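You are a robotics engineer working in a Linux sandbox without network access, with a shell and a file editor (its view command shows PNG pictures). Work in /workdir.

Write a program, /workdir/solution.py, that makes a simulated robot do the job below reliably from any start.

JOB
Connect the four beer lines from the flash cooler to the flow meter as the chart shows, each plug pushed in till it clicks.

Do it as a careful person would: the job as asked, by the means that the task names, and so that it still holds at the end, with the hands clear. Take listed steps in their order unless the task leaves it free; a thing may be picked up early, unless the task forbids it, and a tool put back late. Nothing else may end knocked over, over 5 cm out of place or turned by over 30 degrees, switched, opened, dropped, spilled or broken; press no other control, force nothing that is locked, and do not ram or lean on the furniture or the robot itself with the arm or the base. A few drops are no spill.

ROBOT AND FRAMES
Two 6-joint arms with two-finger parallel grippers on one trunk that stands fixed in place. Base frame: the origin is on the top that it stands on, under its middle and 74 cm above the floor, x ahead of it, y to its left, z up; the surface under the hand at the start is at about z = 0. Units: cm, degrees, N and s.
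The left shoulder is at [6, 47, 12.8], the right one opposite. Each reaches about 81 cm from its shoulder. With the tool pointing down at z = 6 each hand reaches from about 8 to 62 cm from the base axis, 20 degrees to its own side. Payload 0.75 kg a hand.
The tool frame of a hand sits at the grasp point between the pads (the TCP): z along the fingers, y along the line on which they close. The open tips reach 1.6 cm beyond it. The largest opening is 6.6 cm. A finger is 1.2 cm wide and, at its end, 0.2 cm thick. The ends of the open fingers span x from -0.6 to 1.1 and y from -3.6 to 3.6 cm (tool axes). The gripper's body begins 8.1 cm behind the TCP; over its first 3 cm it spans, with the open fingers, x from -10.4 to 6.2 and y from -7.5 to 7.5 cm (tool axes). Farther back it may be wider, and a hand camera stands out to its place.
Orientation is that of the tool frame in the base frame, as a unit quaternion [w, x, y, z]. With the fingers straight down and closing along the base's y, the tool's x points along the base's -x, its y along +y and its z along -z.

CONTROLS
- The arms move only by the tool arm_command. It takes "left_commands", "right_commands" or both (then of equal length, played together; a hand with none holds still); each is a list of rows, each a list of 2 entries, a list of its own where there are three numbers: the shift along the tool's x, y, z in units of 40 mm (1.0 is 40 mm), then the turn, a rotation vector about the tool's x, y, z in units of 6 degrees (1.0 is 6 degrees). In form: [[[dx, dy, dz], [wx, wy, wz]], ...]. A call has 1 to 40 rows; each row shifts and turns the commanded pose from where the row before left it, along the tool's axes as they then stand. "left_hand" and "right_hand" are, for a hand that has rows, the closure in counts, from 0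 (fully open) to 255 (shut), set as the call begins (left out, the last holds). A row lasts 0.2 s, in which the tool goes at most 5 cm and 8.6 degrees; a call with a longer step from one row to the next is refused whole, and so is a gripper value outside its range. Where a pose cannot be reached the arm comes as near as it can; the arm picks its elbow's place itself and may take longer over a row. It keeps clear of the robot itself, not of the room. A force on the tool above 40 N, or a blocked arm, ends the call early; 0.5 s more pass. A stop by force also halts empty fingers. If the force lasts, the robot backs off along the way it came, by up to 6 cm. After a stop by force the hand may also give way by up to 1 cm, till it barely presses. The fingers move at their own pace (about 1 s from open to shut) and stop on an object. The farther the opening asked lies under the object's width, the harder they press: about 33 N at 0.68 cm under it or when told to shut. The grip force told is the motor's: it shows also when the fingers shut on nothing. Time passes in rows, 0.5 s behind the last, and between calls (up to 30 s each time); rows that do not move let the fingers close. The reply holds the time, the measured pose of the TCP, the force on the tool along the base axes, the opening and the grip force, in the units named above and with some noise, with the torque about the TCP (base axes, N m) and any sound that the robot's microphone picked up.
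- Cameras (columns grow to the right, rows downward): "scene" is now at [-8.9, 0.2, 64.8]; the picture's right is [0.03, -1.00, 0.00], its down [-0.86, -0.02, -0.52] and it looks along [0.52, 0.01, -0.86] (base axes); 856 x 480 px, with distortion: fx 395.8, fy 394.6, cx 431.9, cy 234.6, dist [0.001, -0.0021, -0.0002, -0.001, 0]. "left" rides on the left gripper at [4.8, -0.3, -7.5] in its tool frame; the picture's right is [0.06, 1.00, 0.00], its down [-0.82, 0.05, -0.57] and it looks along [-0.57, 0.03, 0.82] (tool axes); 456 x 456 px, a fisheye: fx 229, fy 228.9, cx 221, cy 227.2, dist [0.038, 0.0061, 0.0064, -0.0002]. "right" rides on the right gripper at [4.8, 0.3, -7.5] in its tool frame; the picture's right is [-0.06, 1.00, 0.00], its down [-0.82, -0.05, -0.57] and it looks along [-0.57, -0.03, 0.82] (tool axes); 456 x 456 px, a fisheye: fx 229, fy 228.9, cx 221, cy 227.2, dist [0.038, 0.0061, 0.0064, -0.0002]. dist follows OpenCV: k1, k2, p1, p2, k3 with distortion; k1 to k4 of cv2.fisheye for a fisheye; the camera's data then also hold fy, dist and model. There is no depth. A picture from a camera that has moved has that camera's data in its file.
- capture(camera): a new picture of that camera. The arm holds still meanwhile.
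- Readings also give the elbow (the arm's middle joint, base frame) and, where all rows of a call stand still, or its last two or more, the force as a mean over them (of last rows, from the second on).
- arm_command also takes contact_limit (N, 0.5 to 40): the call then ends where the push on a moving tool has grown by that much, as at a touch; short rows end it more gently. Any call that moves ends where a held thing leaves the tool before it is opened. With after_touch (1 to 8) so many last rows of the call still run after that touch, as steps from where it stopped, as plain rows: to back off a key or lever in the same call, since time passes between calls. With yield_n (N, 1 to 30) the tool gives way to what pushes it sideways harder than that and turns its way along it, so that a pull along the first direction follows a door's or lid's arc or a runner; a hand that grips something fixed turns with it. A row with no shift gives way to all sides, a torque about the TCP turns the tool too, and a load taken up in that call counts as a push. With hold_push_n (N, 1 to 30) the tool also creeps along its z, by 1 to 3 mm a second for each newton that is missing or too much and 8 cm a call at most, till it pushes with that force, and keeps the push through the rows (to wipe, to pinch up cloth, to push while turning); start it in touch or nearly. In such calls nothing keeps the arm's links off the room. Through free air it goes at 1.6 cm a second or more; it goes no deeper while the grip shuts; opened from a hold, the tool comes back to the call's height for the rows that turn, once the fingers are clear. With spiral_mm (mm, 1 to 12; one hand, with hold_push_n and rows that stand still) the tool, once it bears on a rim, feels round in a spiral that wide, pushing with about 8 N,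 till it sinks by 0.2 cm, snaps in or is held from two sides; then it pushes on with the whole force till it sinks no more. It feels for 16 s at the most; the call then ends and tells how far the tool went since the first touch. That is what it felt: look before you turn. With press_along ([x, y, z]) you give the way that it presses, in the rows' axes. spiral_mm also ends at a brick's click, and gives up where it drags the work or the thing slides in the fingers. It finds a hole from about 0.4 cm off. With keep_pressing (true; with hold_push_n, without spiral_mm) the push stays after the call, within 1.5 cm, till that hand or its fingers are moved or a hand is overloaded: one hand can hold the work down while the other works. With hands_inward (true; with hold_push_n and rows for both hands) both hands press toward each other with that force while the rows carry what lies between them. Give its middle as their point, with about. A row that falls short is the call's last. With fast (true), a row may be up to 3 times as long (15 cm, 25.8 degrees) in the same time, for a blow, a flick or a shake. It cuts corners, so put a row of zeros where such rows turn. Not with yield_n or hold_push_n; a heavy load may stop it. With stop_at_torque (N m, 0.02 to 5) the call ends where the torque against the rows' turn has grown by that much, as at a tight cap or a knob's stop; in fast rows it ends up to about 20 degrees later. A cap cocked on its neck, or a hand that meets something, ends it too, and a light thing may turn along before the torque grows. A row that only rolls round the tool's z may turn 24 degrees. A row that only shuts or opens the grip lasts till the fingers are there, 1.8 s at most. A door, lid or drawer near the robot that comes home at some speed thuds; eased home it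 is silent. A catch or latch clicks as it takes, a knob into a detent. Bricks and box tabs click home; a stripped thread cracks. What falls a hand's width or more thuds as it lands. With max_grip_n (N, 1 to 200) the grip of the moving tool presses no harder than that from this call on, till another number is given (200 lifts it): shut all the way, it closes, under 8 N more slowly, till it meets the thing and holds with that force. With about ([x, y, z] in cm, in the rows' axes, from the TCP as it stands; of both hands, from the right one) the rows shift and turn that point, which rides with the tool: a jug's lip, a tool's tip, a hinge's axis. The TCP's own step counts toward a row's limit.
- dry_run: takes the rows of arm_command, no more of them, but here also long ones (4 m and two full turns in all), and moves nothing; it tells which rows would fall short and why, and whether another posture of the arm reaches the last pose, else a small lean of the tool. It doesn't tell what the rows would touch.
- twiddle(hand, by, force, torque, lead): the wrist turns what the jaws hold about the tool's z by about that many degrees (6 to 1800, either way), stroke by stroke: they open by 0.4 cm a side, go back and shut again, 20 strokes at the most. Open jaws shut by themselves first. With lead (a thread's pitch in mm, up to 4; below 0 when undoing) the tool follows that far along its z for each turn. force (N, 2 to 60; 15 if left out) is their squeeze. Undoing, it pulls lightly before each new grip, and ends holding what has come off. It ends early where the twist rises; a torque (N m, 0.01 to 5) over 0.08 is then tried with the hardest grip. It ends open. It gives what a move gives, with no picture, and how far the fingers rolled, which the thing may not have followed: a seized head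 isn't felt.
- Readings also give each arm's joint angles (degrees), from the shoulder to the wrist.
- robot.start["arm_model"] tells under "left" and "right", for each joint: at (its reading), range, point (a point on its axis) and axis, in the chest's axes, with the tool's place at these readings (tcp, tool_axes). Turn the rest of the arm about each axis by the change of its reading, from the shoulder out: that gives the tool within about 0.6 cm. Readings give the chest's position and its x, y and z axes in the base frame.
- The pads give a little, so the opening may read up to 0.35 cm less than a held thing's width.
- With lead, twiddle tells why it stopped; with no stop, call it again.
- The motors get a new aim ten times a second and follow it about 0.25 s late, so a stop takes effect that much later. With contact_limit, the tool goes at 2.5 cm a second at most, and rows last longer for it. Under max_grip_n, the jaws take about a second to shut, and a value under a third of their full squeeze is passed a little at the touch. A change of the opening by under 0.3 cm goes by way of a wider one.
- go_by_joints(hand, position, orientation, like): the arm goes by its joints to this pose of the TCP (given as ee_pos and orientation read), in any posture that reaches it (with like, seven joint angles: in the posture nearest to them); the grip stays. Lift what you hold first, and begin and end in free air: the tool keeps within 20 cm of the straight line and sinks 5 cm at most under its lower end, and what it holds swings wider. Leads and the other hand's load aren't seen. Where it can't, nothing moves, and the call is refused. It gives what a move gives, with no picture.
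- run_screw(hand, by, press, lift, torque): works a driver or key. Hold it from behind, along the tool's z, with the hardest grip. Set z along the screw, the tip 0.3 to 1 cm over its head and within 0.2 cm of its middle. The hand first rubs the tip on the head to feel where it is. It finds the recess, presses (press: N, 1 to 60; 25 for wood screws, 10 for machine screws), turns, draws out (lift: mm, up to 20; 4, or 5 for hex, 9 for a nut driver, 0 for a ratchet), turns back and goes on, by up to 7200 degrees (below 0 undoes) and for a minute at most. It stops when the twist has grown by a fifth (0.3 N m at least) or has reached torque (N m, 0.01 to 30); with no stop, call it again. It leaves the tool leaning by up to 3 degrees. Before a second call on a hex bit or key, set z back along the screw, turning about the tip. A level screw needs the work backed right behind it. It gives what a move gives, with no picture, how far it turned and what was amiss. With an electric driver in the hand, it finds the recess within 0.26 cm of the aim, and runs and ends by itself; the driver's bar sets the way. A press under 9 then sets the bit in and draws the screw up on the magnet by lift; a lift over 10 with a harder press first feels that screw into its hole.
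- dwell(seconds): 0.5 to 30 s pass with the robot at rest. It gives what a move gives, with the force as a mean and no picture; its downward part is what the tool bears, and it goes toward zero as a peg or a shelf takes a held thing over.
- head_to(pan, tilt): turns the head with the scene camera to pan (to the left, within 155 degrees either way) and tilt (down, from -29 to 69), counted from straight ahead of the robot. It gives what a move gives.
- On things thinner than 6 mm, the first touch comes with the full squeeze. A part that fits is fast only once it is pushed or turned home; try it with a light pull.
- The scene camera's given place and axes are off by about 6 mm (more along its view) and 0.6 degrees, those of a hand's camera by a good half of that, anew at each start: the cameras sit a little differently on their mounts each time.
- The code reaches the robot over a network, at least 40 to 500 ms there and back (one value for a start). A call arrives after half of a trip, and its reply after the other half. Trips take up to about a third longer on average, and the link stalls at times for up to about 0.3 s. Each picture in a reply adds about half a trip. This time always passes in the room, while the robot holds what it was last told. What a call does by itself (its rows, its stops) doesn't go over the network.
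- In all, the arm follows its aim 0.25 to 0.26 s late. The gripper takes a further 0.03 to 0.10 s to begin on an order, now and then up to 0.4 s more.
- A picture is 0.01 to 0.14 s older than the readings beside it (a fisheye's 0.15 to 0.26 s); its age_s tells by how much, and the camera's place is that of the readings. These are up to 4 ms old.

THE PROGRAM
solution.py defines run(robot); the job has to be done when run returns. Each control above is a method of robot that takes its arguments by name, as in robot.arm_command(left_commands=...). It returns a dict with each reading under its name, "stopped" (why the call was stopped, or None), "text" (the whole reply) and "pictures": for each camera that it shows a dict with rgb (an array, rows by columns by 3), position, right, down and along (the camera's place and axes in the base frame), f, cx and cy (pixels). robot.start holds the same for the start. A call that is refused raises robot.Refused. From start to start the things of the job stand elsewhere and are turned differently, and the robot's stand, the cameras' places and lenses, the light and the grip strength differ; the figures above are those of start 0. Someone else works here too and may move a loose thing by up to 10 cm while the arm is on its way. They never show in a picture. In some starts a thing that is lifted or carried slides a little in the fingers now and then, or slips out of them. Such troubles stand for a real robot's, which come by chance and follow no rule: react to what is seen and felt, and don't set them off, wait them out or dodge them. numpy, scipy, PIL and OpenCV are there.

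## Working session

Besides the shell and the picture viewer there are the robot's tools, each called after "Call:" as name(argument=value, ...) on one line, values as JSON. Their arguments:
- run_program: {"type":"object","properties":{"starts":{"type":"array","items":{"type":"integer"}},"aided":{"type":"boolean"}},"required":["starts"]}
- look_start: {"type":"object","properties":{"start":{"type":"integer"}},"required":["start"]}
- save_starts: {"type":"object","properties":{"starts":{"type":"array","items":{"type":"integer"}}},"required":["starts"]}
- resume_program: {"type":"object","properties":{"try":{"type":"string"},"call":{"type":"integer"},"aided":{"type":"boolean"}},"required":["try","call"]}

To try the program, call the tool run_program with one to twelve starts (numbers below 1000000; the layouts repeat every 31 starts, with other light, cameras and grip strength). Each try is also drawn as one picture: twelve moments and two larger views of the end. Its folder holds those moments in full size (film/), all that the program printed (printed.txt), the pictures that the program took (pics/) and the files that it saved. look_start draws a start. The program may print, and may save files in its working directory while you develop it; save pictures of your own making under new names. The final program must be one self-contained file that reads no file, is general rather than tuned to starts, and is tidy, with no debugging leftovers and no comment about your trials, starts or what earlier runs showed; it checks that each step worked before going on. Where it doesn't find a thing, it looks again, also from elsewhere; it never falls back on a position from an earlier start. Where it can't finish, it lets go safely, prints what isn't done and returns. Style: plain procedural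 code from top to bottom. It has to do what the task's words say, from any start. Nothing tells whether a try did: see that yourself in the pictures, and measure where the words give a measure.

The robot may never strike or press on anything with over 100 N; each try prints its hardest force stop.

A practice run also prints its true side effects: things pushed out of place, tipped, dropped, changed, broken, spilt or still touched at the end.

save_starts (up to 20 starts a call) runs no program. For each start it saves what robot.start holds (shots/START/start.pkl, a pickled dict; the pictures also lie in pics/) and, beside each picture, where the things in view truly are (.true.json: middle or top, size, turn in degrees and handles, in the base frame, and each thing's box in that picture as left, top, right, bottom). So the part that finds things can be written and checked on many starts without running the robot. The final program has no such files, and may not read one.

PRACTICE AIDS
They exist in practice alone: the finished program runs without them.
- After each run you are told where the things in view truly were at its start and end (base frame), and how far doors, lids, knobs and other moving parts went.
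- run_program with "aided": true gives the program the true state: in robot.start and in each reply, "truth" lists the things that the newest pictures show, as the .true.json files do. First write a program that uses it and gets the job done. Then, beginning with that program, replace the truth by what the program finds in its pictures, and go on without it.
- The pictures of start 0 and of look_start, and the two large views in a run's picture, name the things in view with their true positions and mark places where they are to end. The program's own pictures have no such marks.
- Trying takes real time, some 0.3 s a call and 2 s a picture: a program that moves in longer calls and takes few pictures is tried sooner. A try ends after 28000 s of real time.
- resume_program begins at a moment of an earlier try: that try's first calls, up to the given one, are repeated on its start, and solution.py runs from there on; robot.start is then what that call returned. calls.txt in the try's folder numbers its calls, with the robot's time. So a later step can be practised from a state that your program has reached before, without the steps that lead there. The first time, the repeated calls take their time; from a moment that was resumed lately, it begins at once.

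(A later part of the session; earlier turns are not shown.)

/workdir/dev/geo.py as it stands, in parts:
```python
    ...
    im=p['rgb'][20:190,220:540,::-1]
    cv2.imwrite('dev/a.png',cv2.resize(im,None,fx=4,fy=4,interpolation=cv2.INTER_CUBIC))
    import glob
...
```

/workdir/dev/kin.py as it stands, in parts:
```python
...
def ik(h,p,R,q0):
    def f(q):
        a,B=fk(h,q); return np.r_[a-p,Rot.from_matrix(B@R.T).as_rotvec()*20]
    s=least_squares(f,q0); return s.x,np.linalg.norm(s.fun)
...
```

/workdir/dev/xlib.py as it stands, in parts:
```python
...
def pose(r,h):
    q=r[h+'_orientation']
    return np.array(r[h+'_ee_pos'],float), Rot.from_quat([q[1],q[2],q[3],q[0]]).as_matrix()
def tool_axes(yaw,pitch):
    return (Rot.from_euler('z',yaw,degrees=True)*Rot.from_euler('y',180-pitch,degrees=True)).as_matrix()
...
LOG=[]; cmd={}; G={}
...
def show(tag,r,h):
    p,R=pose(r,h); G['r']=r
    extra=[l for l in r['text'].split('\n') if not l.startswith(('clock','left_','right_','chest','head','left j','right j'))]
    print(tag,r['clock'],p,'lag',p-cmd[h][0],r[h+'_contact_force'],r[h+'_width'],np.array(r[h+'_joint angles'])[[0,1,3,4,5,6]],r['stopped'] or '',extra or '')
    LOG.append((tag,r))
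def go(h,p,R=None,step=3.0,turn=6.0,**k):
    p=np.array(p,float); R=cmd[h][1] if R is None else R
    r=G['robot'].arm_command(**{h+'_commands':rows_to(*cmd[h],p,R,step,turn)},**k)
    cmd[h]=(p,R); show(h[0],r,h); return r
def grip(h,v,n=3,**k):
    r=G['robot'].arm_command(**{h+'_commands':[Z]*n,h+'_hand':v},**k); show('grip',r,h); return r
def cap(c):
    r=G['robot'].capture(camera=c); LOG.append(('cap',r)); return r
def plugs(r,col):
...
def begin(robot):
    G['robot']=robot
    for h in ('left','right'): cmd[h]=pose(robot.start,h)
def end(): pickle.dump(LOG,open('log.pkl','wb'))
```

Call:
run_program(starts=[0], aided=true)

```text
start 0: the program ran to its end; ended at 34 s after 30 calls; force stops 1, the hardest at 47 N; side effects: none; picture: runs/006_start0/film.png
truly, at the start (base frame, cm): yellow beer line middle [41.5, 21.5, 0.4]; yellow line plug middle [41.6, 50.6, 0.8], turned 12.0 degrees; yellow line plug middle [41.0, -7.7, 0.8], turned 10.0 degrees; red beer line middle [26.6, 22.4, 0.5]; red line plug middle [33.3, 50.2, 0.8], turned -176.0 degrees; red line plug middle [21.7, -5.4, 0.8], turned -177.0 degrees; blue beer line middle [25.4, 16.5, 0.4]; blue line plug middle [23.3, 45.6, 0.8], turned 24.0 degrees; blue line plug middle [26.7, -12.7, 0.8], turned 31.0 degrees; white beer line middle [35.6, 6.4, 0.4]; white line plug middle [33.0, 35.4, 0.8], turned 32.0 degrees; white line plug middle [37.7, -22.7, 0.8], turned 23.0 degrees; yellow name slat middle [26.0, -33.0, 2.9], turned -90.0 degrees; blue name slat middle [31.5, -33.0, 2.9], turned -90.0 degrees; red name slat middle [20.5, -33.0, 2.9], turned -90.0 degrees; name slat rest middle [26.0, -33.0, 0.8], turned -90.0 degrees
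truly, at the end (base frame, cm): yellow beer line middle [41.5, 21.5, 0.4]; yellow line plug middle [41.9, 50.6, 0.8], turned -1.0 degrees; yellow line plug middle [41.0, -7.7, 0.8], turned 10.0 degrees; red beer line middle [26.6, 22.4, 0.5]; red line plug middle [33.3, 50.2, 0.8], turned -176.0 degrees; red line plug middle [21.7, -5.4, 0.8], turned -177.0 degrees; blue beer line middle [25.4, 16.5, 0.4]; blue line plug middle [23.3, 45.6, 0.8], turned 24.0 degrees; blue line plug middle [26.7, -12.7, 0.8], turned 31.0 degrees; white beer line middle [35.6, 6.4, 0.4]; white line plug middle [33.0, 35.4, 0.8], turned 32.0 degrees; white line plug middle [37.7, -22.7, 0.8], turned 23.0 degrees; yellow name slat middle [26.0, -33.0, 2.9], turned -90.0 degrees; red name slat middle [20.5, -33.0, 2.9], turned -90.0 degrees; blue name slat middle [31.5, -33.0, 2.9], turned -90.0 degrees; name slat rest middle [26.0, -33.0, 0.8], turned -90.0 degrees
] [1.7, -0.2, 2.1] 3.98 [ 17.2  20.1 113.4 -43.8  68.4 132.2]  
l 16.4 [42.02 49.33  2.95] lag [ 0.42 -0.22  0.35] [0.5, -1.3, 1.3] 3.98 [ 17.2  20.7 113.7 -44.   67.7 132.9]  
l 17.3 [41.98 49.34  2.5 ] lag [ 0.38 -0.21  0.4 ] [1.7, -1.2, 1.9] 3.98 [ 17.2  21.3 113.9 -44.3  67.2 133.5]  
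l 18.2 [42.04 49.32  1.91] lag [ 0.44 -0.23  0.31] [0.1, -0.5, 1.2] 3.98 [ 17.2  22.2 113.9 -44.6  66.5 134.1]  
l 19.2 [42.   49.33  1.51] lag [ 0.4  -0.22  0.41] [-1.6, -1.0, 5.3] 4.04 [ 17.2  22.8 114.1 -44.8  66.1 134.7]  
l 20.1 [42.01 49.32  1.51] lag [ 0.41 -0.23  0.91] [-4.2, -2.4, 14.3] 4.08 [ 17.4  22.8 114.3 -45.3  66.  135.2]  
l 21.1 [42.02 49.31  1.49] lag [ 0.42 -0.24  1.39] [-7.3, -5.1, 22.4] 4.11 [ 17.6  22.9 114.3 -45.7  66.2 135.4]  
grip 22.6 [41.17 49.37  1.46] lag [-0.43 -0.18  1.36] [3.7, -0.1, 3.0] 1.92 [ 18.   22.9 115.1 -45.5  67.5 135.7] stopped in row 1 (left hand): the force on the tool passed its limit at 47 N (the readings are from after the stop); the commanded pose is now the measured one ['stops so far: 1, the hardest at 47 N', 'stopped in row 1 (left hand): the force on the tool passed its limit at 47 N (the readings are from after the stop); the commanded pose is now the measured one']
[(array([42.2, 50.6,  0.8]), array([0.08, 1.  , 0.  ])), (array([41. , -7.7,  0.8]), array([ 0., -1.,  0.]))]
l 24.3 [40.78 49.36  9.11] lag [-0.82 -0.19  0.51] [-0.5, -0.5, -3.1] 1.99 [ 18.   13.5 111.4 -41.6  78.2 125.4]  ['stops so far: 1, the hardest at 47 N']
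[(array([41.9, 50.6,  0.8]), array([0.04, 1.  , 0.  ])), (array([41. , -7.7,  0.8]), array([ 0., -1.,  0.]))]
l 30.0 [35.86 24.83  8.74] lag [-0.14 -0.17  0.74] [1.5, -2.3, -1.1] 1.99 [ 54.2  -1.2 131.4 -59.3  40.9  98.8]  ['stops so far: 1, the hardest at 47 N']
[(array([41.9, 50.6,  0.8]), array([0.04, 1.  , 0.  ])), (array([41. , -7.7,  0.8]), array([ 0., -1.,  0.]))]
l 31.8 [38.37 23.89  6.24] lag [-0.63 -0.11  0.74] [-2.8, 2.7, 1.4] 1.99 [ 51.1   5.8 128.4 -63.9  36.6 101.3]  ['stops so far: 1, the hardest at 47 N']
[(array([41.9, 50.6,  0.8]), array([0.04, 1.  , 0.  ])), (array([41. , -7.7,  0.8]), array([ 0., -1.,  0.]))]
l 33.1 [40.34 24.    6.17] lag [-0.66  0.    0.67] [-1.0, 1.5, 0.8] 1.99 [ 48.2   7.7 125.8 -63.9  35.   99.3]  ['stops so far: 1, the hardest at 47 N']
[(array([41.9, 50.6,  0.8]), array([0.04, 1.  , 0.  ])), (array([41. , -7.7,  0.8]), array([ 0., -1.,  0.]))]
[(array([41.9, 50.6,  0.8]), array([0.04, 1.  , 0.  ])), (array([41. , -7.7,  0.8]), array([ 0., -1.,  0.]))]
```

```bash
cd /workdir; cat > dev/sheet.py <<'E'
import cv2,glob,sys,numpy as np
# sheet.py run cam first count [cols] [scale]
run,cam,a,n=sys.argv[1],sys.argv[2],int(sys.argv[3]),int(sys.argv[4]); cols=int(sys.argv[5]) if len(sys.argv)>5 else 3; k=float(sys.argv[6]) if len(sys.argv)>6 else 1
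d=glob.glob(f'runs/{run}*')[0]
L=[p for p in sorted(glob.glob(f'{d}/pics/*_{cam}.png')) if int(p.split('/')[-1].split('_')[0])>=a][:n]
ims=[]
for p in L:
    im=cv2.imread(p)
    if cam!='scene': im=im[::-1,::-1].copy()
    im=cv2.resize(im,None,fx=k,fy=k,interpolation=cv2.INTER_AREA if k<1 else cv2.INTER_CUBIC)
    cv2.putText(im,p.split('/')[-1].split('_')[0],(5,20),0,.6,(0,255,255),2); ims.append(im)
while len(ims)%cols: ims.append(ims[0]*0)
cv2.imwrite('dev/a.png',np.vstack([np.hstack(ims[i:i+cols]) for i in range(0,len(ims),cols)]))
E
head -8 runs/006_start0/printed.txt | cut -c1-200; python3 dev/sheet.py 006 left 1 6
```

```text
l 2.1 [25.12 46.8  30.1 ] lag [ 0.12 -0.2   0.1 ] [1.5, -0.7, 1.6] 6.59 [  0.4 -29.9 103.8   0.3 105.8   0.7]  
r 5.5 [ 24.92 -40.24  29.81] lag [-0.08 -0.24 -0.19] [1.4, 1.1, 2.3] 6.58 [ 18.9 -28.4 103.4   0.8 104.7  19.3]  
[41.6 50.6  0.8] [0. 1. 0.] 90.0
l 11.4 [41.4  49.54 11.62] lag [-0.2  -0.01  0.02] [-2.7, 1.1, 0.0] 3.98 [ 17.1  10.1 109.7 -40.8  79.  121.7]  
l 12.9 [41.93 49.37  8.04] lag [ 0.33 -0.18  0.44] [1.0, -0.5, 1.6] 3.98 [ 17.1  14.4 111.4 -41.9  74.1 126.6]  
l 14.2 [41.95 49.33  5.04] lag [ 0.35 -0.22  0.44] [0.8, -0.6, 1.2] 3.98 [ 17.1  18.  112.9 -43.   70.3 130.4]  
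l 15.4 [42.03 49.31  3.47] lag [ 0.43 -0.24  0.37] [1.7, -0.2, 2.1] 3.98 [ 17.2  20.1 113.4 -43.8  68.4 132.2]  
l 16.4 [42.02 49.33  2.95] lag [ 0.42 -0.22  0.35] [0.5, -1.3, 1.3] 3.98 [ 17.2  20.7 113.7 -44.   67.7 132.9]  
```

View /workdir/dev/a.png

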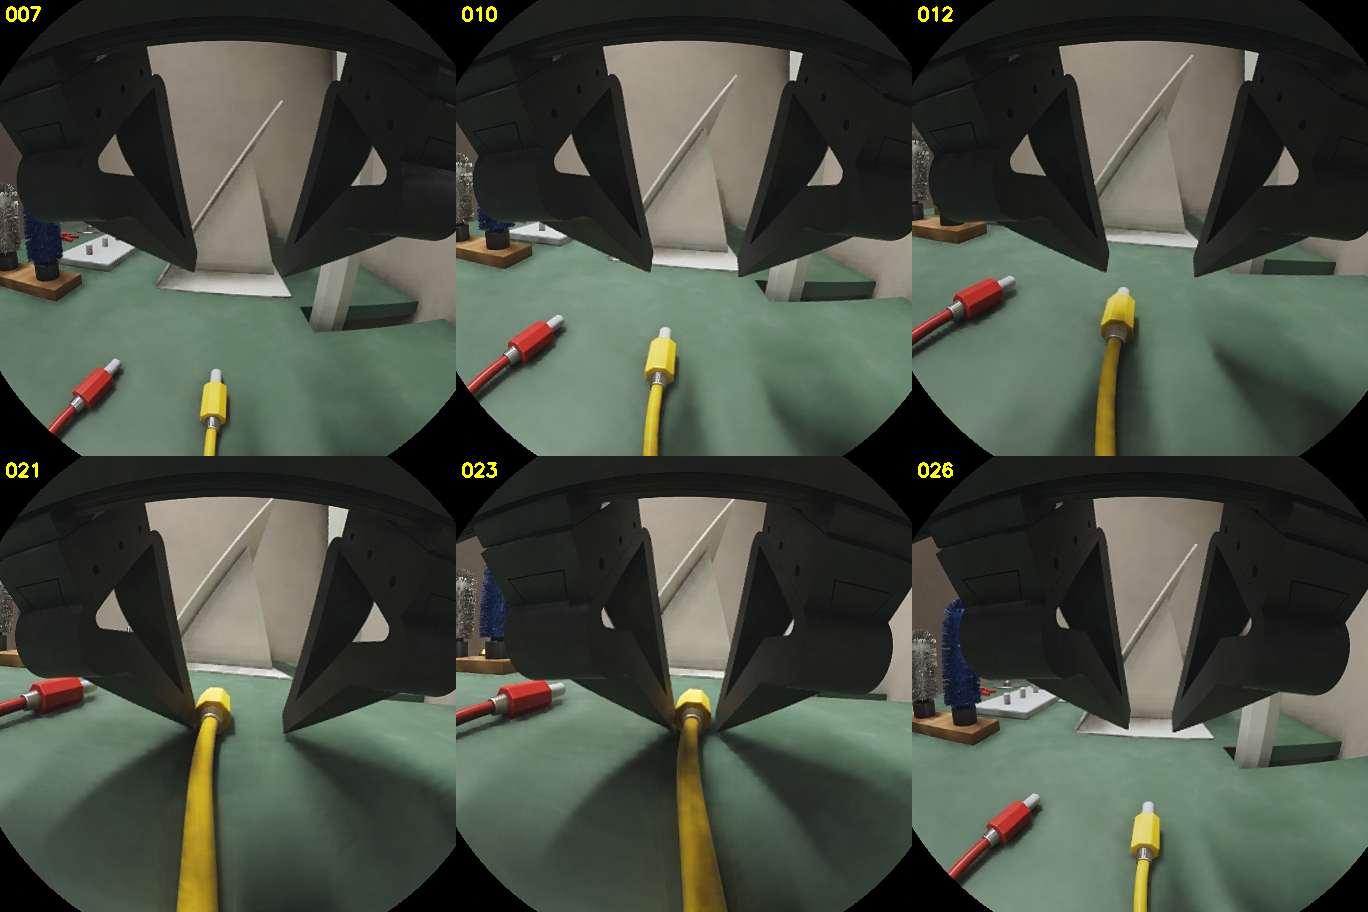

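```bash
cd /workdir; python3 - <<'E'
s=open('dev/xlib.py').read()
s=s.replace("    cmd[h]=(p,R); show(h[0],r,h); return r","    cmd[h]=pose(r,h) if r['stopped'] else (p,R); show(h[0],r,h); return r")
s=s.replace("r['stopped'] or '',extra or '')","extra or '')").replace("'left j','right j'","'left j','right j','stops so'")
open('dev/xlib.py','w').write(s)
E
cat dev/xlib.py > solution.py; cat >> solution.py <<'E'
def run(robot):
    begin(robot); h='left'
    go('left',[25,47,30],tool_axes(0,0)); go('right',[25,-40,30],tool_axes(0,0))
    robot.head_to(pan=10,tilt=55)
    r=cap('scene'); c,a=plugs(r,'yellow')[0]; yaw=np.degrees(np.arctan2(a[1],a[0])); print(c,a,yaw)
    R=tool_axes(yaw,43); t=c-0.3*a-R[:,2]*1.1+[-1.1,0,0]
    go(h,t+[0,0,10],R,left_hand=120)
    go(h,t+[0,0,2]); cap(h)
    go(h,t+[0,0,-2],step=0.2,contact_limit=4)
    go(h,cmd[h][0]+[0,0,0.4])
    cap(h)
    grip(h,255,6); r=cap(h); print(plugs(r,'yellow'))
    go(h,t+[0,0,7]); r=cap(h); print(plugs(r,'yellow'))
    go(h,[36,25,8],tool_axes(0,43),step=2,turn=4); r=cap(h); print(plugs(r,'yellow')); cap('scene')
    for x in (39,41):
        go(h,[x,24,5.5]); r=cap(h); print(plugs(r,'yellow'))
    r=cap('scene'); print(plugs(r,'yellow'))
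    end()
E
```

```text
(no output)
```

Call:
run_program(starts=[0], aided=true)

```text
start 0: the program ran to its end; ended at 32 s after 22 calls; force stops 0; side effects: yellow line a is still touched; picture: runs/007_start0/film.png
truly, at the start (base frame, cm): yellow beer line middle [41.5, 21.5, 0.4]; yellow line plug middle [41.6, 50.6, 0.8], turned 12.0 degrees; yellow line plug middle [41.0, -7.7, 0.8], turned 10.0 degrees; red beer line middle [26.6, 22.4, 0.5]; red line plug middle [33.3, 50.2, 0.8], turned -176.0 degrees; red line plug middle [21.7, -5.4, 0.8], turned -177.0 degrees; blue beer line middle [25.4, 16.5, 0.4]; blue line plug middle [23.3, 45.6, 0.8], turned 24.0 degrees; blue line plug middle [26.7, -12.7, 0.8], turned 31.0 degrees; white beer line middle [35.6, 6.4, 0.4]; white line plug middle [33.0, 35.4, 0.8], turned 32.0 degrees; white line plug middle [37.7, -22.7, 0.8], turned 23.0 degrees; yellow name slat middle [26.0, -33.0, 2.9], turned -90.0 degrees; blue name slat middle [31.5, -33.0, 2.9], turned -90.0 degrees; red name slat middle [20.5, -33.0, 2.9], turned -90.0 degrees; name slat rest middle [26.0, -33.0, 0.8], turned -90.0 degrees
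truly, at the end (base frame, cm): yellow beer line middle [37.2, 4.5, 1.1]; yellow line plug middle [41.8, 22.4, 4.4], turned 87.0 degrees; yellow line plug middle [42.5, -22.0, 0.8], turned 168.0 degrees; red beer line middle [26.6, 22.4, 0.5]; red line plug middle [33.3, 50.2, 0.8], turned -176.0 degrees; red line plug middle [21.7, -5.4, 0.8], turned -177.0 degrees; blue beer line middle [25.4, 16.5, 0.4]; blue line plug middle [23.3, 45.6, 0.8], turned 24.0 degrees; blue line plug middle [26.7, -12.7, 0.8], turned 31.0 degrees; white beer line middle [35.6, 6.4, 0.4]; white line plug middle [33.0, 35.4, 0.8], turned 30.0 degrees; white line plug middle [37.7, -22.7, 0.8], turned 11.0 degrees; yellow name slat middle [26.0, -33.0, 2.9], turned -90.0 degrees; red name slat middle [20.5, -33.0, 2.9], turned -90.0 degrees; blue name slat middle [31.5, -33.0, 2.9], turned -90.0 degrees; name slat rest middle [26.0, -33.0, 0.8], turned -90.0 degrees
l 2.1 [25.1  46.79 30.12] lag [ 0.1  -0.21  0.12] [1.5, -0.7, 1.7] 6.59 [  0.4 -29.9 103.8   0.3 105.9   0.7] 
r 5.5 [ 24.9  -40.23  29.82] lag [-0.1  -0.23 -0.18] [2.1, 0.7, 1.1] 6.58 [ 18.9 -28.3 103.4   0.8 104.7  19.3] 
[41.6 50.6  0.8] [0. 1. 0.] 90.0
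l 11.4 [40.29 49.53 11.6 ] lag [-0.21 -0.02 -0.  ] [-2.7, 1.2, 0.9] 3.51 [ 17.7   8.3 112.3 -40.9  78.5 122.6] 
l 12.7 [40.74 49.35  4.01] lag [ 0.24 -0.2   0.41] [1.2, 0.1, 1.1] 3.51 [ 17.7  17.8 116.  -43.5  68.6 133. ] 
l 16.6 [40.8  49.32  1.55] lag [0. 0. 0.] [0.0, 1.2, -0.5] 3.51 [ 17.9  21.3 116.9 -45.1  65.6 136.3] ["stopped in row 15 (left hand): the force on the tool changed by as much as was asked; the commanded pose now lies on the row's line, as far along as the tool got"]
l 17.6 [40.64 49.37  1.57] lag [-0.16  0.05 -0.38] [1.2, -0.6, -2.1] 3.51 [ 17.9  21.3 116.9 -44.9  66.  135.8] 
grip 20.2 [40.58 49.36  1.59] lag [-0.22  0.04 -0.36] [1.0, -0.7, -0.2] 1.46 [ 17.9  21.2 116.9 -44.7  66.1 135.7] 
[(array([41.6, 50.6,  0.8]), array([0.04, 1.  , 0.  ])), (array([41. , -7.7,  0.8]), array([ 0., -1.,  0.]))]
l 21.9 [40.08 49.67  7.82] lag [-0.42  0.12 -0.78] [-0.7, 0.2, -1.8] 1.46 [ 17.7  12.4 115.3 -42.2  73.8 127.4] 
[(array([41.1, 51.1,  7.3]), array([0.04, 1.  , 0.04])), (array([40.9, -6.6,  0.8]), array([-0.04, -1.  ,  0.  ]))]
l 27.7 [35.96 25.4   7.69] lag [-0.04  0.4  -0.31] [2.6, -2.8, 0.5] 1.46 [ 53.   -0.9 133.9 -63.5  37.7 102.7] 
[(array([37.5, 23.4,  7. ]), array([ 1.  , -0.04,  0.04])), (array([ 42.2, -21.2,   0.8]), array([-0.16, -0.99,  0.  ]))]
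l 29.5 [38.28 24.54  5.27] lag [-0.72  0.54 -0.23] [-1.4, 1.4, 1.6] 1.46 [ 50.2   5.9 131.2 -69.8  33.7 106.8] 
[(array([39.7, 22.4,  4.4]), array([ 1.  , -0.08,  0.  ])), (array([ 42.5, -22. ,   0.8]), array([-0.24, -0.97,  0.  ]))]
l 30.8 [40.32 24.52  5.21] lag [-0.68  0.52 -0.29] [-3.1, 1.8, 0.5] 1.46 [ 47.4   8.1 128.3 -70.   32.5 105.3] 
[(array([41.8, 22.4,  4.3]), array([ 1.  , -0.04,  0.  ])), (array([ 42.5, -22. ,   0.8]), array([-0.25, -0.97,  0.  ]))]
[(array([41.8, 22.4,  4.3]), array([ 1.  , -0.04,  0.  ])), (array([ 42.5, -22. ,   0.8]), array([-0.25, -0.97,  0.  ]))]
```

```bash
cd /workdir; python3 dev/sheet.py 007 left 10 6; python3 - <<'E'
import cv2,glob,numpy as np
a=cv2.imread('dev/a.png'); s=cv2.imread(sorted(glob.glob('runs/007_start0/pics/*scene.png'))[-1])[20:330,100:700]
s=cv2.resize(s,(1368,int(310*1368/600)),interpolation=cv2.INTER_CUBIC)[:620]
cv2.imwrite('dev/a.png',np.vstack([a,s]))
E
```

```text
(no output)
```

View /workdir/dev/a.png

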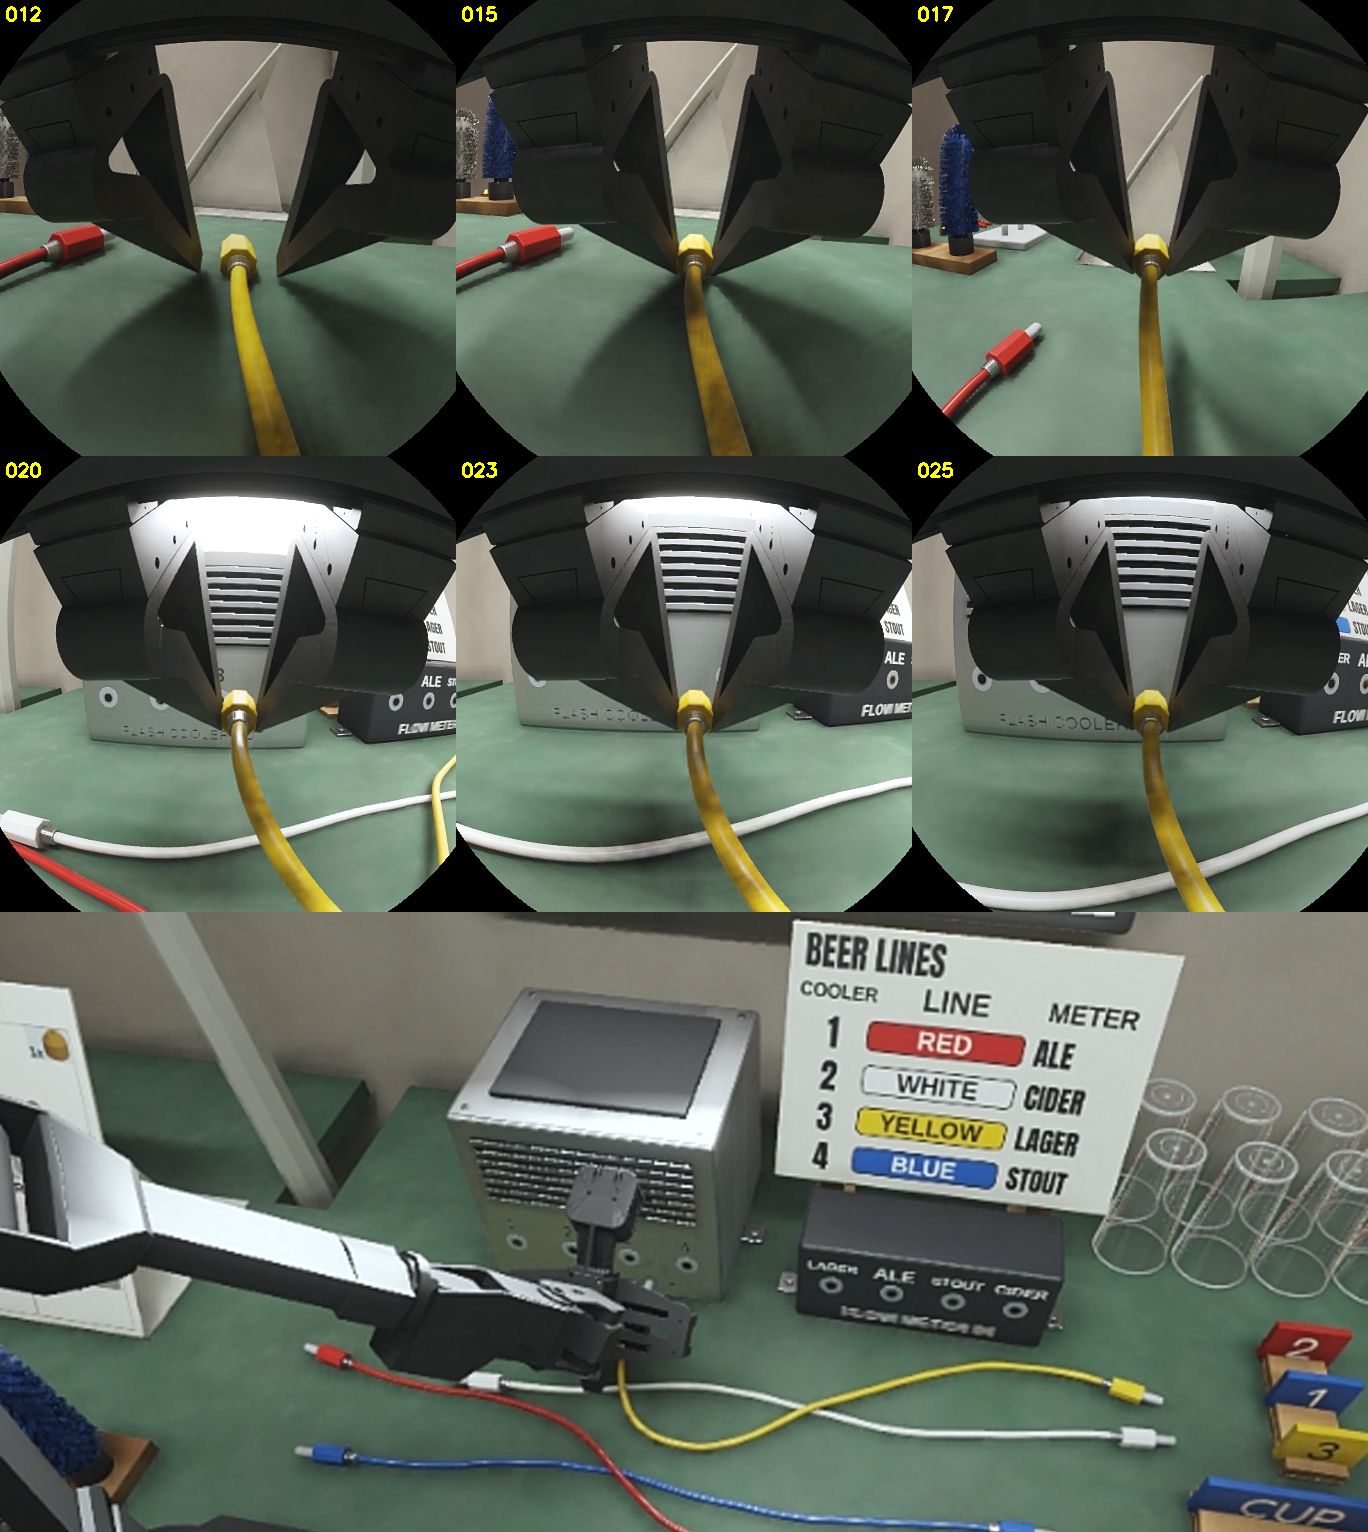

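```bash
cd /workdir; tail -8 runs/007_start0/calls.txt; cat dev/xlib.py > solution.py; cat >> solution.py <<'E'
def run(robot):
    G['robot']=robot; h='left'
    cmd[h]=(np.array([39,24,5.5]),tool_axes(0,43))
    S=np.array([47.05,25.06,4.6])
    def where():
        r=cap(h); c,a=plugs(r,'yellow')[0]; print('   plug',c,a); return c,a
    go(h,[39,26.5,8.5]); where()
    go(h,[39,26.5,5.5])
    for d in (3,3,1.5,1.5,0.8,0.8):
        c,a=where()
        go(h,cmd[h][0]+S-[2.65+d,0,0]-c)
    where()
    r=go(h,cmd[h][0]+[2,0,0],step=0.2,contact_limit=5); where()
    R=cmd[h][1]
    r=robot.arm_command(left_commands=[Z]*5,hold_push_n=15,spiral_mm=4,press_along=list(R.T@[1,0,0])); show('spiral',r,h); where()
    cmd[h]=pose(r,h)
    for i in range(4):
        r=go(h,cmd[h][0]+[0.4,0,0]); where()
    cap('scene')
    for i in range(7):
        r=go(h,cmd[h][0]-[0.4,0,0]); where()
    end()
E
```

```text
15 27.7 s arm_command
16 27.9 s capture
17 28.3 s capture
18 29.5 s arm_command
19 29.8 s capture
20 30.8 s arm_command
21 31.0 s capture
22 31.3 s capture
```

Call:
resume_program(try="007_start0", call=18, aided=true)

```text
start 0: the program ran to its end; ended at 74 s after 43 calls; force stops 0; side effects: yellow line a is still touched; picture: runs/008_start0/film.png
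truly, at the start (base frame, cm): yellow beer line middle [41.5, 21.5, 0.4]; yellow line plug middle [41.6, 50.6, 0.8], turned 12.0 degrees; yellow line plug middle [41.0, -7.7, 0.8], turned 10.0 degrees; red beer line middle [26.6, 22.4, 0.5]; red line plug middle [33.3, 50.2, 0.8], turned -176.0 degrees; red line plug middle [21.7, -5.4, 0.8], turned -177.0 degrees; blue beer line middle [25.4, 16.5, 0.4]; blue line plug middle [23.3, 45.6, 0.8], turned 24.0 degrees; blue line plug middle [26.7, -12.7, 0.8], turned 31.0 degrees; white beer line middle [35.6, 6.4, 0.4]; white line plug middle [33.0, 35.4, 0.8], turned 32.0 degrees; white line plug middle [37.7, -22.7, 0.8], turned 23.0 degrees; yellow name slat middle [26.0, -33.0, 2.9], turned -90.0 degrees; blue name slat middle [31.5, -33.0, 2.9], turned -90.0 degrees; red name slat middle [20.5, -33.0, 2.9], turned -90.0 degrees; name slat rest middle [26.0, -33.0, 0.8], turned -90.0 degrees
truly, at the end (base frame, cm): yellow beer line middle [38.1, 5.6, 1.2]; yellow line plug middle [43.1, 25.2, 4.1], turned 121.0 degrees; yellow line plug middle [42.1, -21.4, 0.8], turned 160.0 degrees; red beer line middle [26.6, 22.4, 0.5]; red line plug middle [33.3, 50.2, 0.8], turned -176.0 degrees; red line plug middle [21.7, -5.4, 0.8], turned -177.0 degrees; blue beer line middle [25.4, 16.5, 0.4]; blue line plug middle [23.3, 45.6, 0.8], turned 24.0 degrees; blue line plug middle [26.7, -12.7, 0.8], turned 31.0 degrees; white beer line middle [35.6, 6.4, 0.4]; white line plug middle [33.0, 35.4, 0.8], turned 35.0 degrees; white line plug middle [37.7, -22.7, 0.8], turned 8.0 degrees; yellow name slat middle [26.0, -33.0, 2.9], turned -90.0 degrees; red name slat middle [20.5, -33.0, 2.9], turned -90.0 degrees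; blue name slat middle [31.5, -33.0, 2.9], turned -90.0 degrees; name slat rest middle [26.0, -33.0, 0.8], turned -90.0 degrees
1.9  28.2 102.2] 
   plug [43.6 25.2  4.5] [ 1.   -0.04  0.  ]
l 39.1 [42.21 27.21  5.6 ] lag [-0.49  0.45 -0.3 ] [-2.0, 2.3, -0.9] 1.48 [ 41.2   6.6 129.4 -71.4  28.3 101.6] 
   plug [43.6 25.2  4.6] [ 1.   -0.04  0.  ]
l 41.1 [42.42 26.93  5.4 ] lag [0. 0. 0.] [-1.6, -1.3, 0.4] 1.48 [ 41.3   7.4 128.7 -71.4  28.1 101.5] ["stopped in row 5 (left hand): the force on the tool changed by as much as was asked; the commanded pose now lies on the row's line, as far along as the tool got"]
   plug [43.8 24.9  4.4] [ 1.   -0.04  0.  ]
spiral 59.0 [42.5  26.67  5.45] lag [ 0.08 -0.26  0.05] [-2.8, 0.4, 2.1] 1.48 [ 41.4   7.5 128.5 -71.9  28.  101.8] ['the left tool went since the first touch: [0.05, -0.22, 0.13]']
   plug [43.8 24.6  4.4] [ 0.99 -0.08 -0.08]
l 60.3 [42.52 26.63  5.4 ] lag [-0.38 -0.04 -0.05] [-7.9, 1.8, 1.4] 1.48 [ 41.3   7.5 128.5 -71.9  27.6 101.6] 
   plug [43.8 24.6  4.3] [ 1.   -0.04 -0.08]
l 61.6 [42.51 26.53  5.09] lag [-0.79 -0.14 -0.36] [-11.0, 2.8, 2.7] 1.48 [ 41.2   8.1 128.3 -71.6  27.3 101.2] 
   plug [43.9 24.5  4. ] [ 0.99 -0.08 -0.08]
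l 62.9 [42.54 26.41  4.85] lag [-1.16 -0.26 -0.6 ] [-18.8, 4.9, 3.4] 1.48 [ 41.2   8.6 128.  -71.2  27.1 100.7] 
   plug [43.9 24.4  3.7] [ 0.99 -0.08 -0.08]
l 64.1 [42.56 26.35  4.6 ] lag [-1.54 -0.32 -0.85] [-21.9, 6.1, 3.6] 1.48 [ 41.2   9.  127.8 -70.6  26.9  99.9] 
   plug [43.9 24.3  3.5] [ 1.   -0.08 -0.04]
l 65.8 [42.57 26.31  4.56] lag [-1.13 -0.36 -0.89] [-16.0, 1.1, 0.9] 1.48 [ 41.2   9.1 127.7 -70.5  26.8  99.8] 
   plug [43.9 24.3  3.5] [ 1.   -0.08 -0.04]
l 67.1 [42.57 26.31  4.57] lag [-0.73 -0.36 -0.88] [-10.0, 0.5, -2.0] 1.48 [ 41.2   9.1 127.8 -70.6  26.8 100.3] 
   plug [43.8 24.2  3.5] [ 0.99 -0.12 -0.04]
l 68.4 [42.57 26.37  4.6 ] lag [-0.33 -0.3  -0.85] [-3.3, -3.8, -2.9] 1.48 [ 41.2   9.  127.9 -71.4  27.  100.9] 
   plug [43.8 24.3  3.6] [ 1.   -0.08  0.  ]
l 69.7 [42.54 26.68  4.9 ] lag [ 0.04  0.01 -0.55] [0.0, -2.6, -1.9] 1.48 [ 41.2   8.4 128.3 -71.5  27.6 101.3] 
   plug [43.8 24.6  3.9] [ 1.   -0.08 -0.04]
l 71.1 [42.47 26.99  5.13] lag [ 0.37  0.32 -0.32] [2.8, -2.0, -1.0] 1.48 [ 41.2   7.8 128.8 -72.3  28.  102.2] 
   plug [43.8 24.9  4.1] [ 1.   -0.08 -0.04]
l 72.3 [42.22 27.26  5.09] lag [ 0.52  0.59 -0.36] [2.7, -2.3, -1.4] 1.48 [ 41.2   7.4 129.5 -72.7  28.2 102.9] 
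   plug [43.6 25.2  4.1] [ 1.   -0.08  0.  ]
l 73.6 [41.81 27.28  5.12] lag [ 0.51  0.61 -0.33] [2.3, -2.1, -1.6] 1.48 [ 41.7   6.9 130.2 -72.9  28.5 103.6] 
   plug [43.1 25.2  4.1] [ 1.   -0.08  0.  ]
```

```bash
cd /workdir; head -16 runs/008_start0/printed.txt | cut -c1-150; ls runs/008_start0/pics/*.png | xargs -n1 basename | tr '\n' ' '; python3 - <<'E'
import cv2,glob,numpy as np
L=sorted(glob.glob('runs/008_start0/pics/*left.png'))[1:]
L=L[-21:][:12]
ims=[]
for p in L:
    im=cv2.resize(cv2.imread(p)[::-1,::-1][185:295,183:293],None,fx=3,fy=3,interpolation=cv2.INTER_CUBIC); cv2.putText(im,p.split('/')[-1][:3],(5,20),0,.6,(0,255,255),2); ims.append(im)
cv2.imwrite('dev/a.png',np.vstack([np.hstack(ims[i:i+4]) for i in (0,4,8)]))
E
```

```text
l 30.2 [38.72 26.64  8.03] lag [-0.28  0.14 -0.47] [1.3, -1.8, -1.1] 1.48 [ 46.8  -0.3 132.4 -64.1  33.4  97.5] 
   plug [40.2 24.7  7.2] [ 1.   -0.04  0.  ]
l 31.5 [38.78 26.61  5.79] lag [-0.22  0.11  0.29] [-1.3, -1.0, 0.8] 1.48 [ 46.7   3.1 134.2 -72.9  31.  107.7] 
   plug [40.2 24.5  4.8] [ 1.   -0.08  0.04]
l 32.8 [39.63 27.55  5.17] lag [-0.57  0.49 -0.13] [-2.1, 2.3, 0.0] 1.48 [ 44.1   4.1 134.2 -74.3  29.3 107.6] 
   plug [41.1 25.5  4.2] [ 1.   -0.04  0.  ]
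l 34.1 [40.03 27.25  5.47] lag [-0.47  0.63 -0.23] [-1.7, 1.8, 0.3] 1.48 [ 44.1   4.4 133.  -73.   29.7 105.8] 
   plug [41.5 25.2  4.5] [ 1.   -0.04  0.  ]
l 35.3 [41.32 26.89  5.59] lag [-0.58  0.41 -0.21] [-2.8, 1.6, -0.2] 1.48 [ 42.8   5.9 130.5 -71.9  29.2 103.2] 
   plug [42.8 24.8  4.6] [ 1.   -0.08  0.  ]
l 36.6 [41.49 26.98  5.6 ] lag [-0.51  0.24 -0.2 ] [-1.9, 1.6, 0.3] 1.48 [ 42.4   6.  130.3 -71.8  28.8 103.1] 
   plug [42.9 24.9  4.6] [ 1.   -0.08  0.  ]
l 37.9 [42.11 27.25  5.53] lag [-0.59  0.35 -0.27] [-2.5, 1.8, 0.3] 1.48 [ 41.3   6.5 129.7 -71.9  28.2 102.2] 
   plug [43.6 25.2  4.5] [ 1.   -0.04  0.  ]
l 39.1 [42.21 27.21  5.6 ] lag [-0.49  0.45 -0.3 ] [-2.0, 2.3, -0.9] 1.48 [ 41.2   6.6 129.4 -71.4  28.3 101.6] 
   plug [43.6 25.2  4.6] [ 1.   -0.04  0.  ]
026_left.png 028_left.png 031_left.png 033_left.png 035_left.png 037_left.png 040_left.png 042_left.png 044_left.png 047_left.png 049_left.png 051_left.png 053_left.png 056_left.png 057_scene.png 059_left.png 061_left.png 063_left.png 065_left.png 068_left.png 070_left.png 072_left.png 
```

View /workdir/dev/a.png

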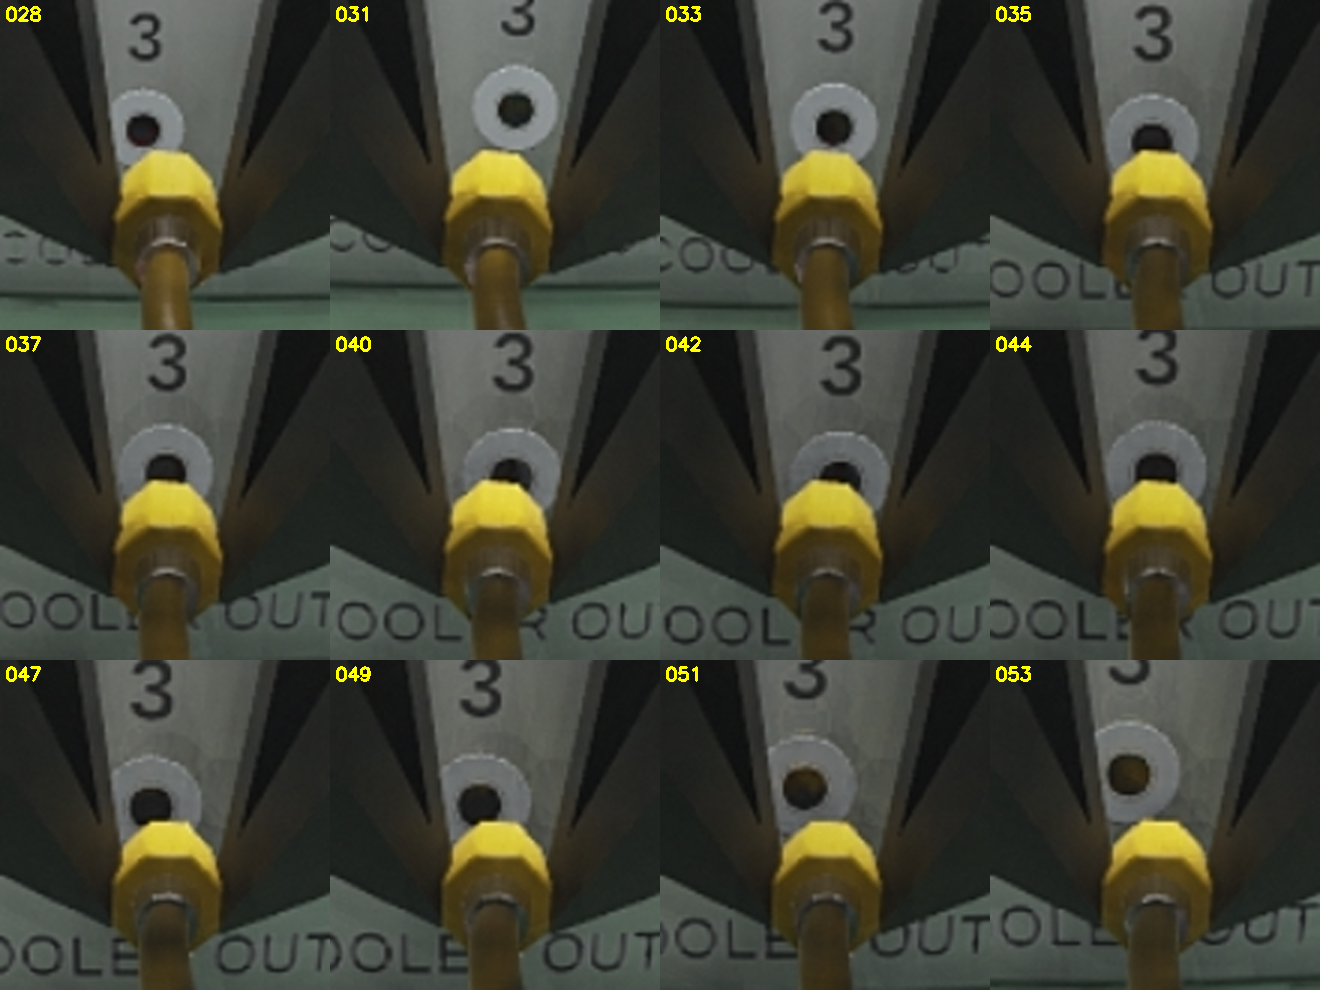

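```bash
cd /workdir; python3 - <<'E'
import cv2,glob,numpy as np
def z(p,x,y,w=60,h=70,k=7,g=0.6):
    im=cv2.imread(p)[::-1,::-1][y:y+h,x:x+w]; im=(255*(im/255.)**g).astype(np.uint8)
    return cv2.resize(im,None,fx=k,fy=k,interpolation=cv2.INTER_CUBIC)
cv2.imwrite('dev/a.png',np.hstack([z('runs/008_start0/pics/031_left.png',208,220),z('runs/007_start0/pics/017_left.png',208,220),z('runs/006_start0/pics/012_left.png',176,280)]))
E
```

```text
(no output)
```

View /workdir/dev/a.png

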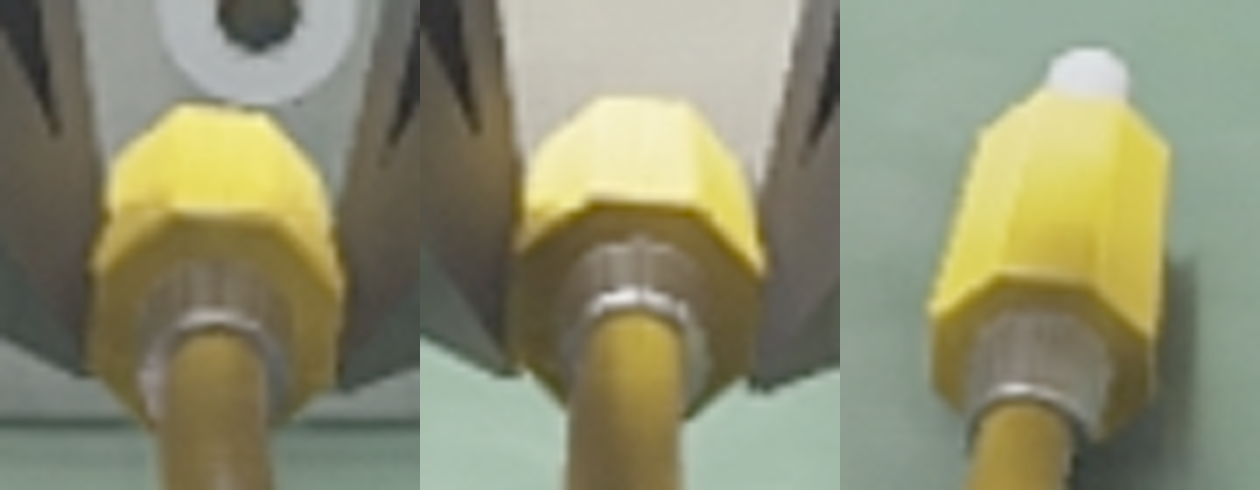

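```bash
cd /workdir; sed -i "s/    LOG.append((tag,r))/    LOG.append((tag,r,dict(cmd)))/" dev/xlib.py; cat dev/xlib.py > solution.py; cat >> solution.py <<'E'
import io,contextlib
def run(robot):
  with contextlib.redirect_stdout(io.StringIO()):
    begin(robot); rng=np.random.default_rng(1)
    go('left',[25,47,30],tool_axes(0,0)); go('right',[25,-40,30],tool_axes(0,0))
    for h,y in (('left',25),('right',-8)):
        c=np.array([35,y,9.]); go(h,c+[0,0,10],tool_axes(0,43)); go(h,c)
        for i in range(50):
            s=rng.choice([0.3,1,2])
            p=np.clip(cmd[h][0]+rng.normal(0,s,3),c-3,c+3)
            R=tool_axes(0,43)@Rot.from_rotvec(rng.normal(0,0.02,3)).as_matrix() if i%3==0 else None
            go(h,p,R,step=1)
            if i%5==0: grip(h,0,3)
        go(h,[25,47 if y>0 else -40,30],tool_axes(0,0))
    pickle.dump((robot.start['arm_model'],LOG),open('log.pkl','wb'))
E
```

```text
(no output)
```

Call:
run_program(starts=[2,6])

```text
start 2: the program ran to its end; ended at 156 s after 128 calls; force stops 0; side effects: none; picture: runs/009_start2/film.png
truly, at the start (base frame, cm): 
truly, at the end (base frame, cm): yellow beer line middle [34.5, 21.0, 0.4]; yellow line plug middle [29.6, 49.8, 0.8], turned 21.0 degrees; yellow line plug middle [38.8, -7.8, 0.8], turned 20.0 degrees; red beer line middle [18.0, 6.0, 0.5]; red line plug middle [27.0, 33.7, 0.8], turned -120.0 degrees; red line plug middle [12.9, -22.8, 0.8], turned 8.0 degrees; blue beer line middle [22.7, 17.2, 0.4]; blue line plug middle [17.7, 45.8, 0.8], turned 22.0 degrees; blue line plug middle [27.2, -11.7, 0.8], turned 8.0 degrees; white beer line middle [39.4, 14.1, 0.4]; white line plug middle [34.7, 42.8, 0.8], turned 17.0 degrees; white line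 plug middle [43.8, -14.8, 0.8], turned 18.0 degrees; tall brush middle [17.8, 63.5, 9.6], turned 90.0 degrees; yellow name slat middle [26.0, -33.0, 2.9], turned -90.0 degrees; red name slat middle [20.5, -33.0, 2.9], turned -90.0 degrees; blue name slat middle [31.5, -33.0, 2.9], turned -90.0 degrees

start 6: the program ran to its end; ended at 189 s after 128 calls; force stops 0; side effects: none; picture: runs/009_start6/film.png
truly, at the start (base frame, cm): 
truly, at the end (base frame, cm): yellow beer line middle [36.5, 19.8, 0.4]; yellow line plug middle [32.2, 48.6, 0.8], turned 20.0 degrees; yellow line plug middle [40.2, -9.1, 0.8], turned 18.0 degrees; red beer line middle [18.6, 2.4, 0.4]; red line plug middle [20.5, 31.5, 0.8], turned 5.0 degrees; red line plug middle [16.2, -26.7, 0.8], turned 7.0 degrees; blue beer line middle [29.8, 16.7, 0.4]; blue line plug middle [26.7, 45.7, 0.8], turned 13.0 degrees; blue line plug middle [32.4, -12.4, 0.8], turned 15.0 degrees; white beer line middle [40.0, 11.1, 0.4]; white line plug middle [36.9, 40.1, 0.8], turned 14.0 degrees; white line plug middle [42.8, -17.9, 0.8], turned 15.0 degrees; tall brush middle [17.8, 63.5, 9.6], turned 90.0 degrees; yellow name slat middle [26.0, -33.0, 2.9], turned -90.0 degrees; red name slat middle [20.5, -33.0, 2.9], turned -90.0 degrees; blue name slat middle [31.5, -33.0, 2.9], turned -90.0 degrees
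```

```bash
cd /workdir; cat > dev/lag.py <<'E'
import sys; sys.path.insert(0,'dev')
import kin, pickle, numpy as np, cv2
from xlib import pose
np.set_printoptions(precision=2,suppress=True,linewidth=160)
W=220; img=np.full((4*W,6*W,3),255,np.uint8); row=0
for run in ('009_start2','009_start6'):
    M,L=pickle.load(open(f'runs/{run}/log.pkl','rb')); kin.M=M
    for h in ('left','right'):
        Q=[];C=[];A=[]
        for tag,r,cmd in L:
            p,R=pose(r,h)
            if cmd[h][0][2]>13 : continue
            q0=np.array(r[h+'_joint angles'])[kin.J]
            q,_=kin.ik(h,p,R,q0); c,_=kin.ik(h,*cmd[h],q0); Q.append(q);C.append(c);A.append(q-q0)
        Q=np.array(Q);C=np.array(C); lag=C-Q; dq=np.diff(Q,axis=0); lag=lag[1:]
        print(run,h,'model err',np.array(A).mean(0),np.array(A).std(0))
        for sg in (1,-1):
            print('  ',sg,np.array([lag[sg*dq[:,j]>0.4,j].mean() for j in range(6)]),np.array([lag[sg*dq[:,j]>0.4,j].std() for j in range(6)]))
        for j in range(6):
            ox,oy=j*W+W//2,row*W+W//2
            cv2.line(img,(ox-W//2+5,oy),(ox+W//2-5,oy),(200,200,200)); cv2.line(img,(ox,oy-W//2+5),(ox,oy+W//2-5),(200,200,200))
            for a,b in zip(dq[:,j],lag[:,j]): cv2.circle(img,(int(ox+np.clip(a,-3,3)*33),int(oy-np.clip(b,-1.5,1.5)*66)),2,(200,0,0),-1)
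        row+=1
cv2.imwrite('dev/a.png',img)
E
python3 dev/lag.py
```

```text
009_start2 left model err [-0.02  0.01  0.01 -0.02 -0.03 -0.02] [0.04 0.04 0.05 0.09 0.07 0.11]
   1 [0.64 0.47 0.29 0.69 0.14 0.23] [0.12 0.14 0.11 0.23 0.19 0.35]
   -1 [-0.08 -0.45 -0.74  0.33 -0.23 -0.46] [0.18 0.12 0.17 0.29 0.26 0.25]
009_start2 right model err [ 0.    0.   -0.   -0.    0.01  0.01] [0.04 0.04 0.06 0.08 0.07 0.08]
   1 [0.2  0.66 0.45 0.23 0.15 0.  ] [0.05 0.07 0.16 0.2  0.19 0.23]
   -1 [-0.28 -0.67 -0.73 -0.08 -0.21 -0.52] [0.12 0.15 0.16 0.17 0.18 0.14]
009_start6 left model err [-0.01  0.01  0.   -0.02 -0.    0.02] [0.05 0.05 0.05 0.09 0.07 0.11]
   1 [0.41 0.49 0.49 0.25 0.17 0.32] [0.04 0.13 0.14 0.27 0.18 0.39]
   -1 [-0.13 -0.51 -0.6  -0.05 -0.02 -0.47] [0.13 0.1  0.16 0.4  0.2  0.27]
009_start6 right model err [ 0.01  0.01  0.02 -0.03 -0.01  0.04] [0.03 0.04 0.05 0.08 0.08 0.09]
   1 [ 0.28  0.66  0.34  0.43  0.03 -0.18] [0.09 0.13 0.18 0.19 0.19 0.2 ]
   -1 [-0.44 -0.69 -0.74 -0.03 -0.21 -0.99] [0.1  0.13 0.19 0.21 0.17 0.18]
```

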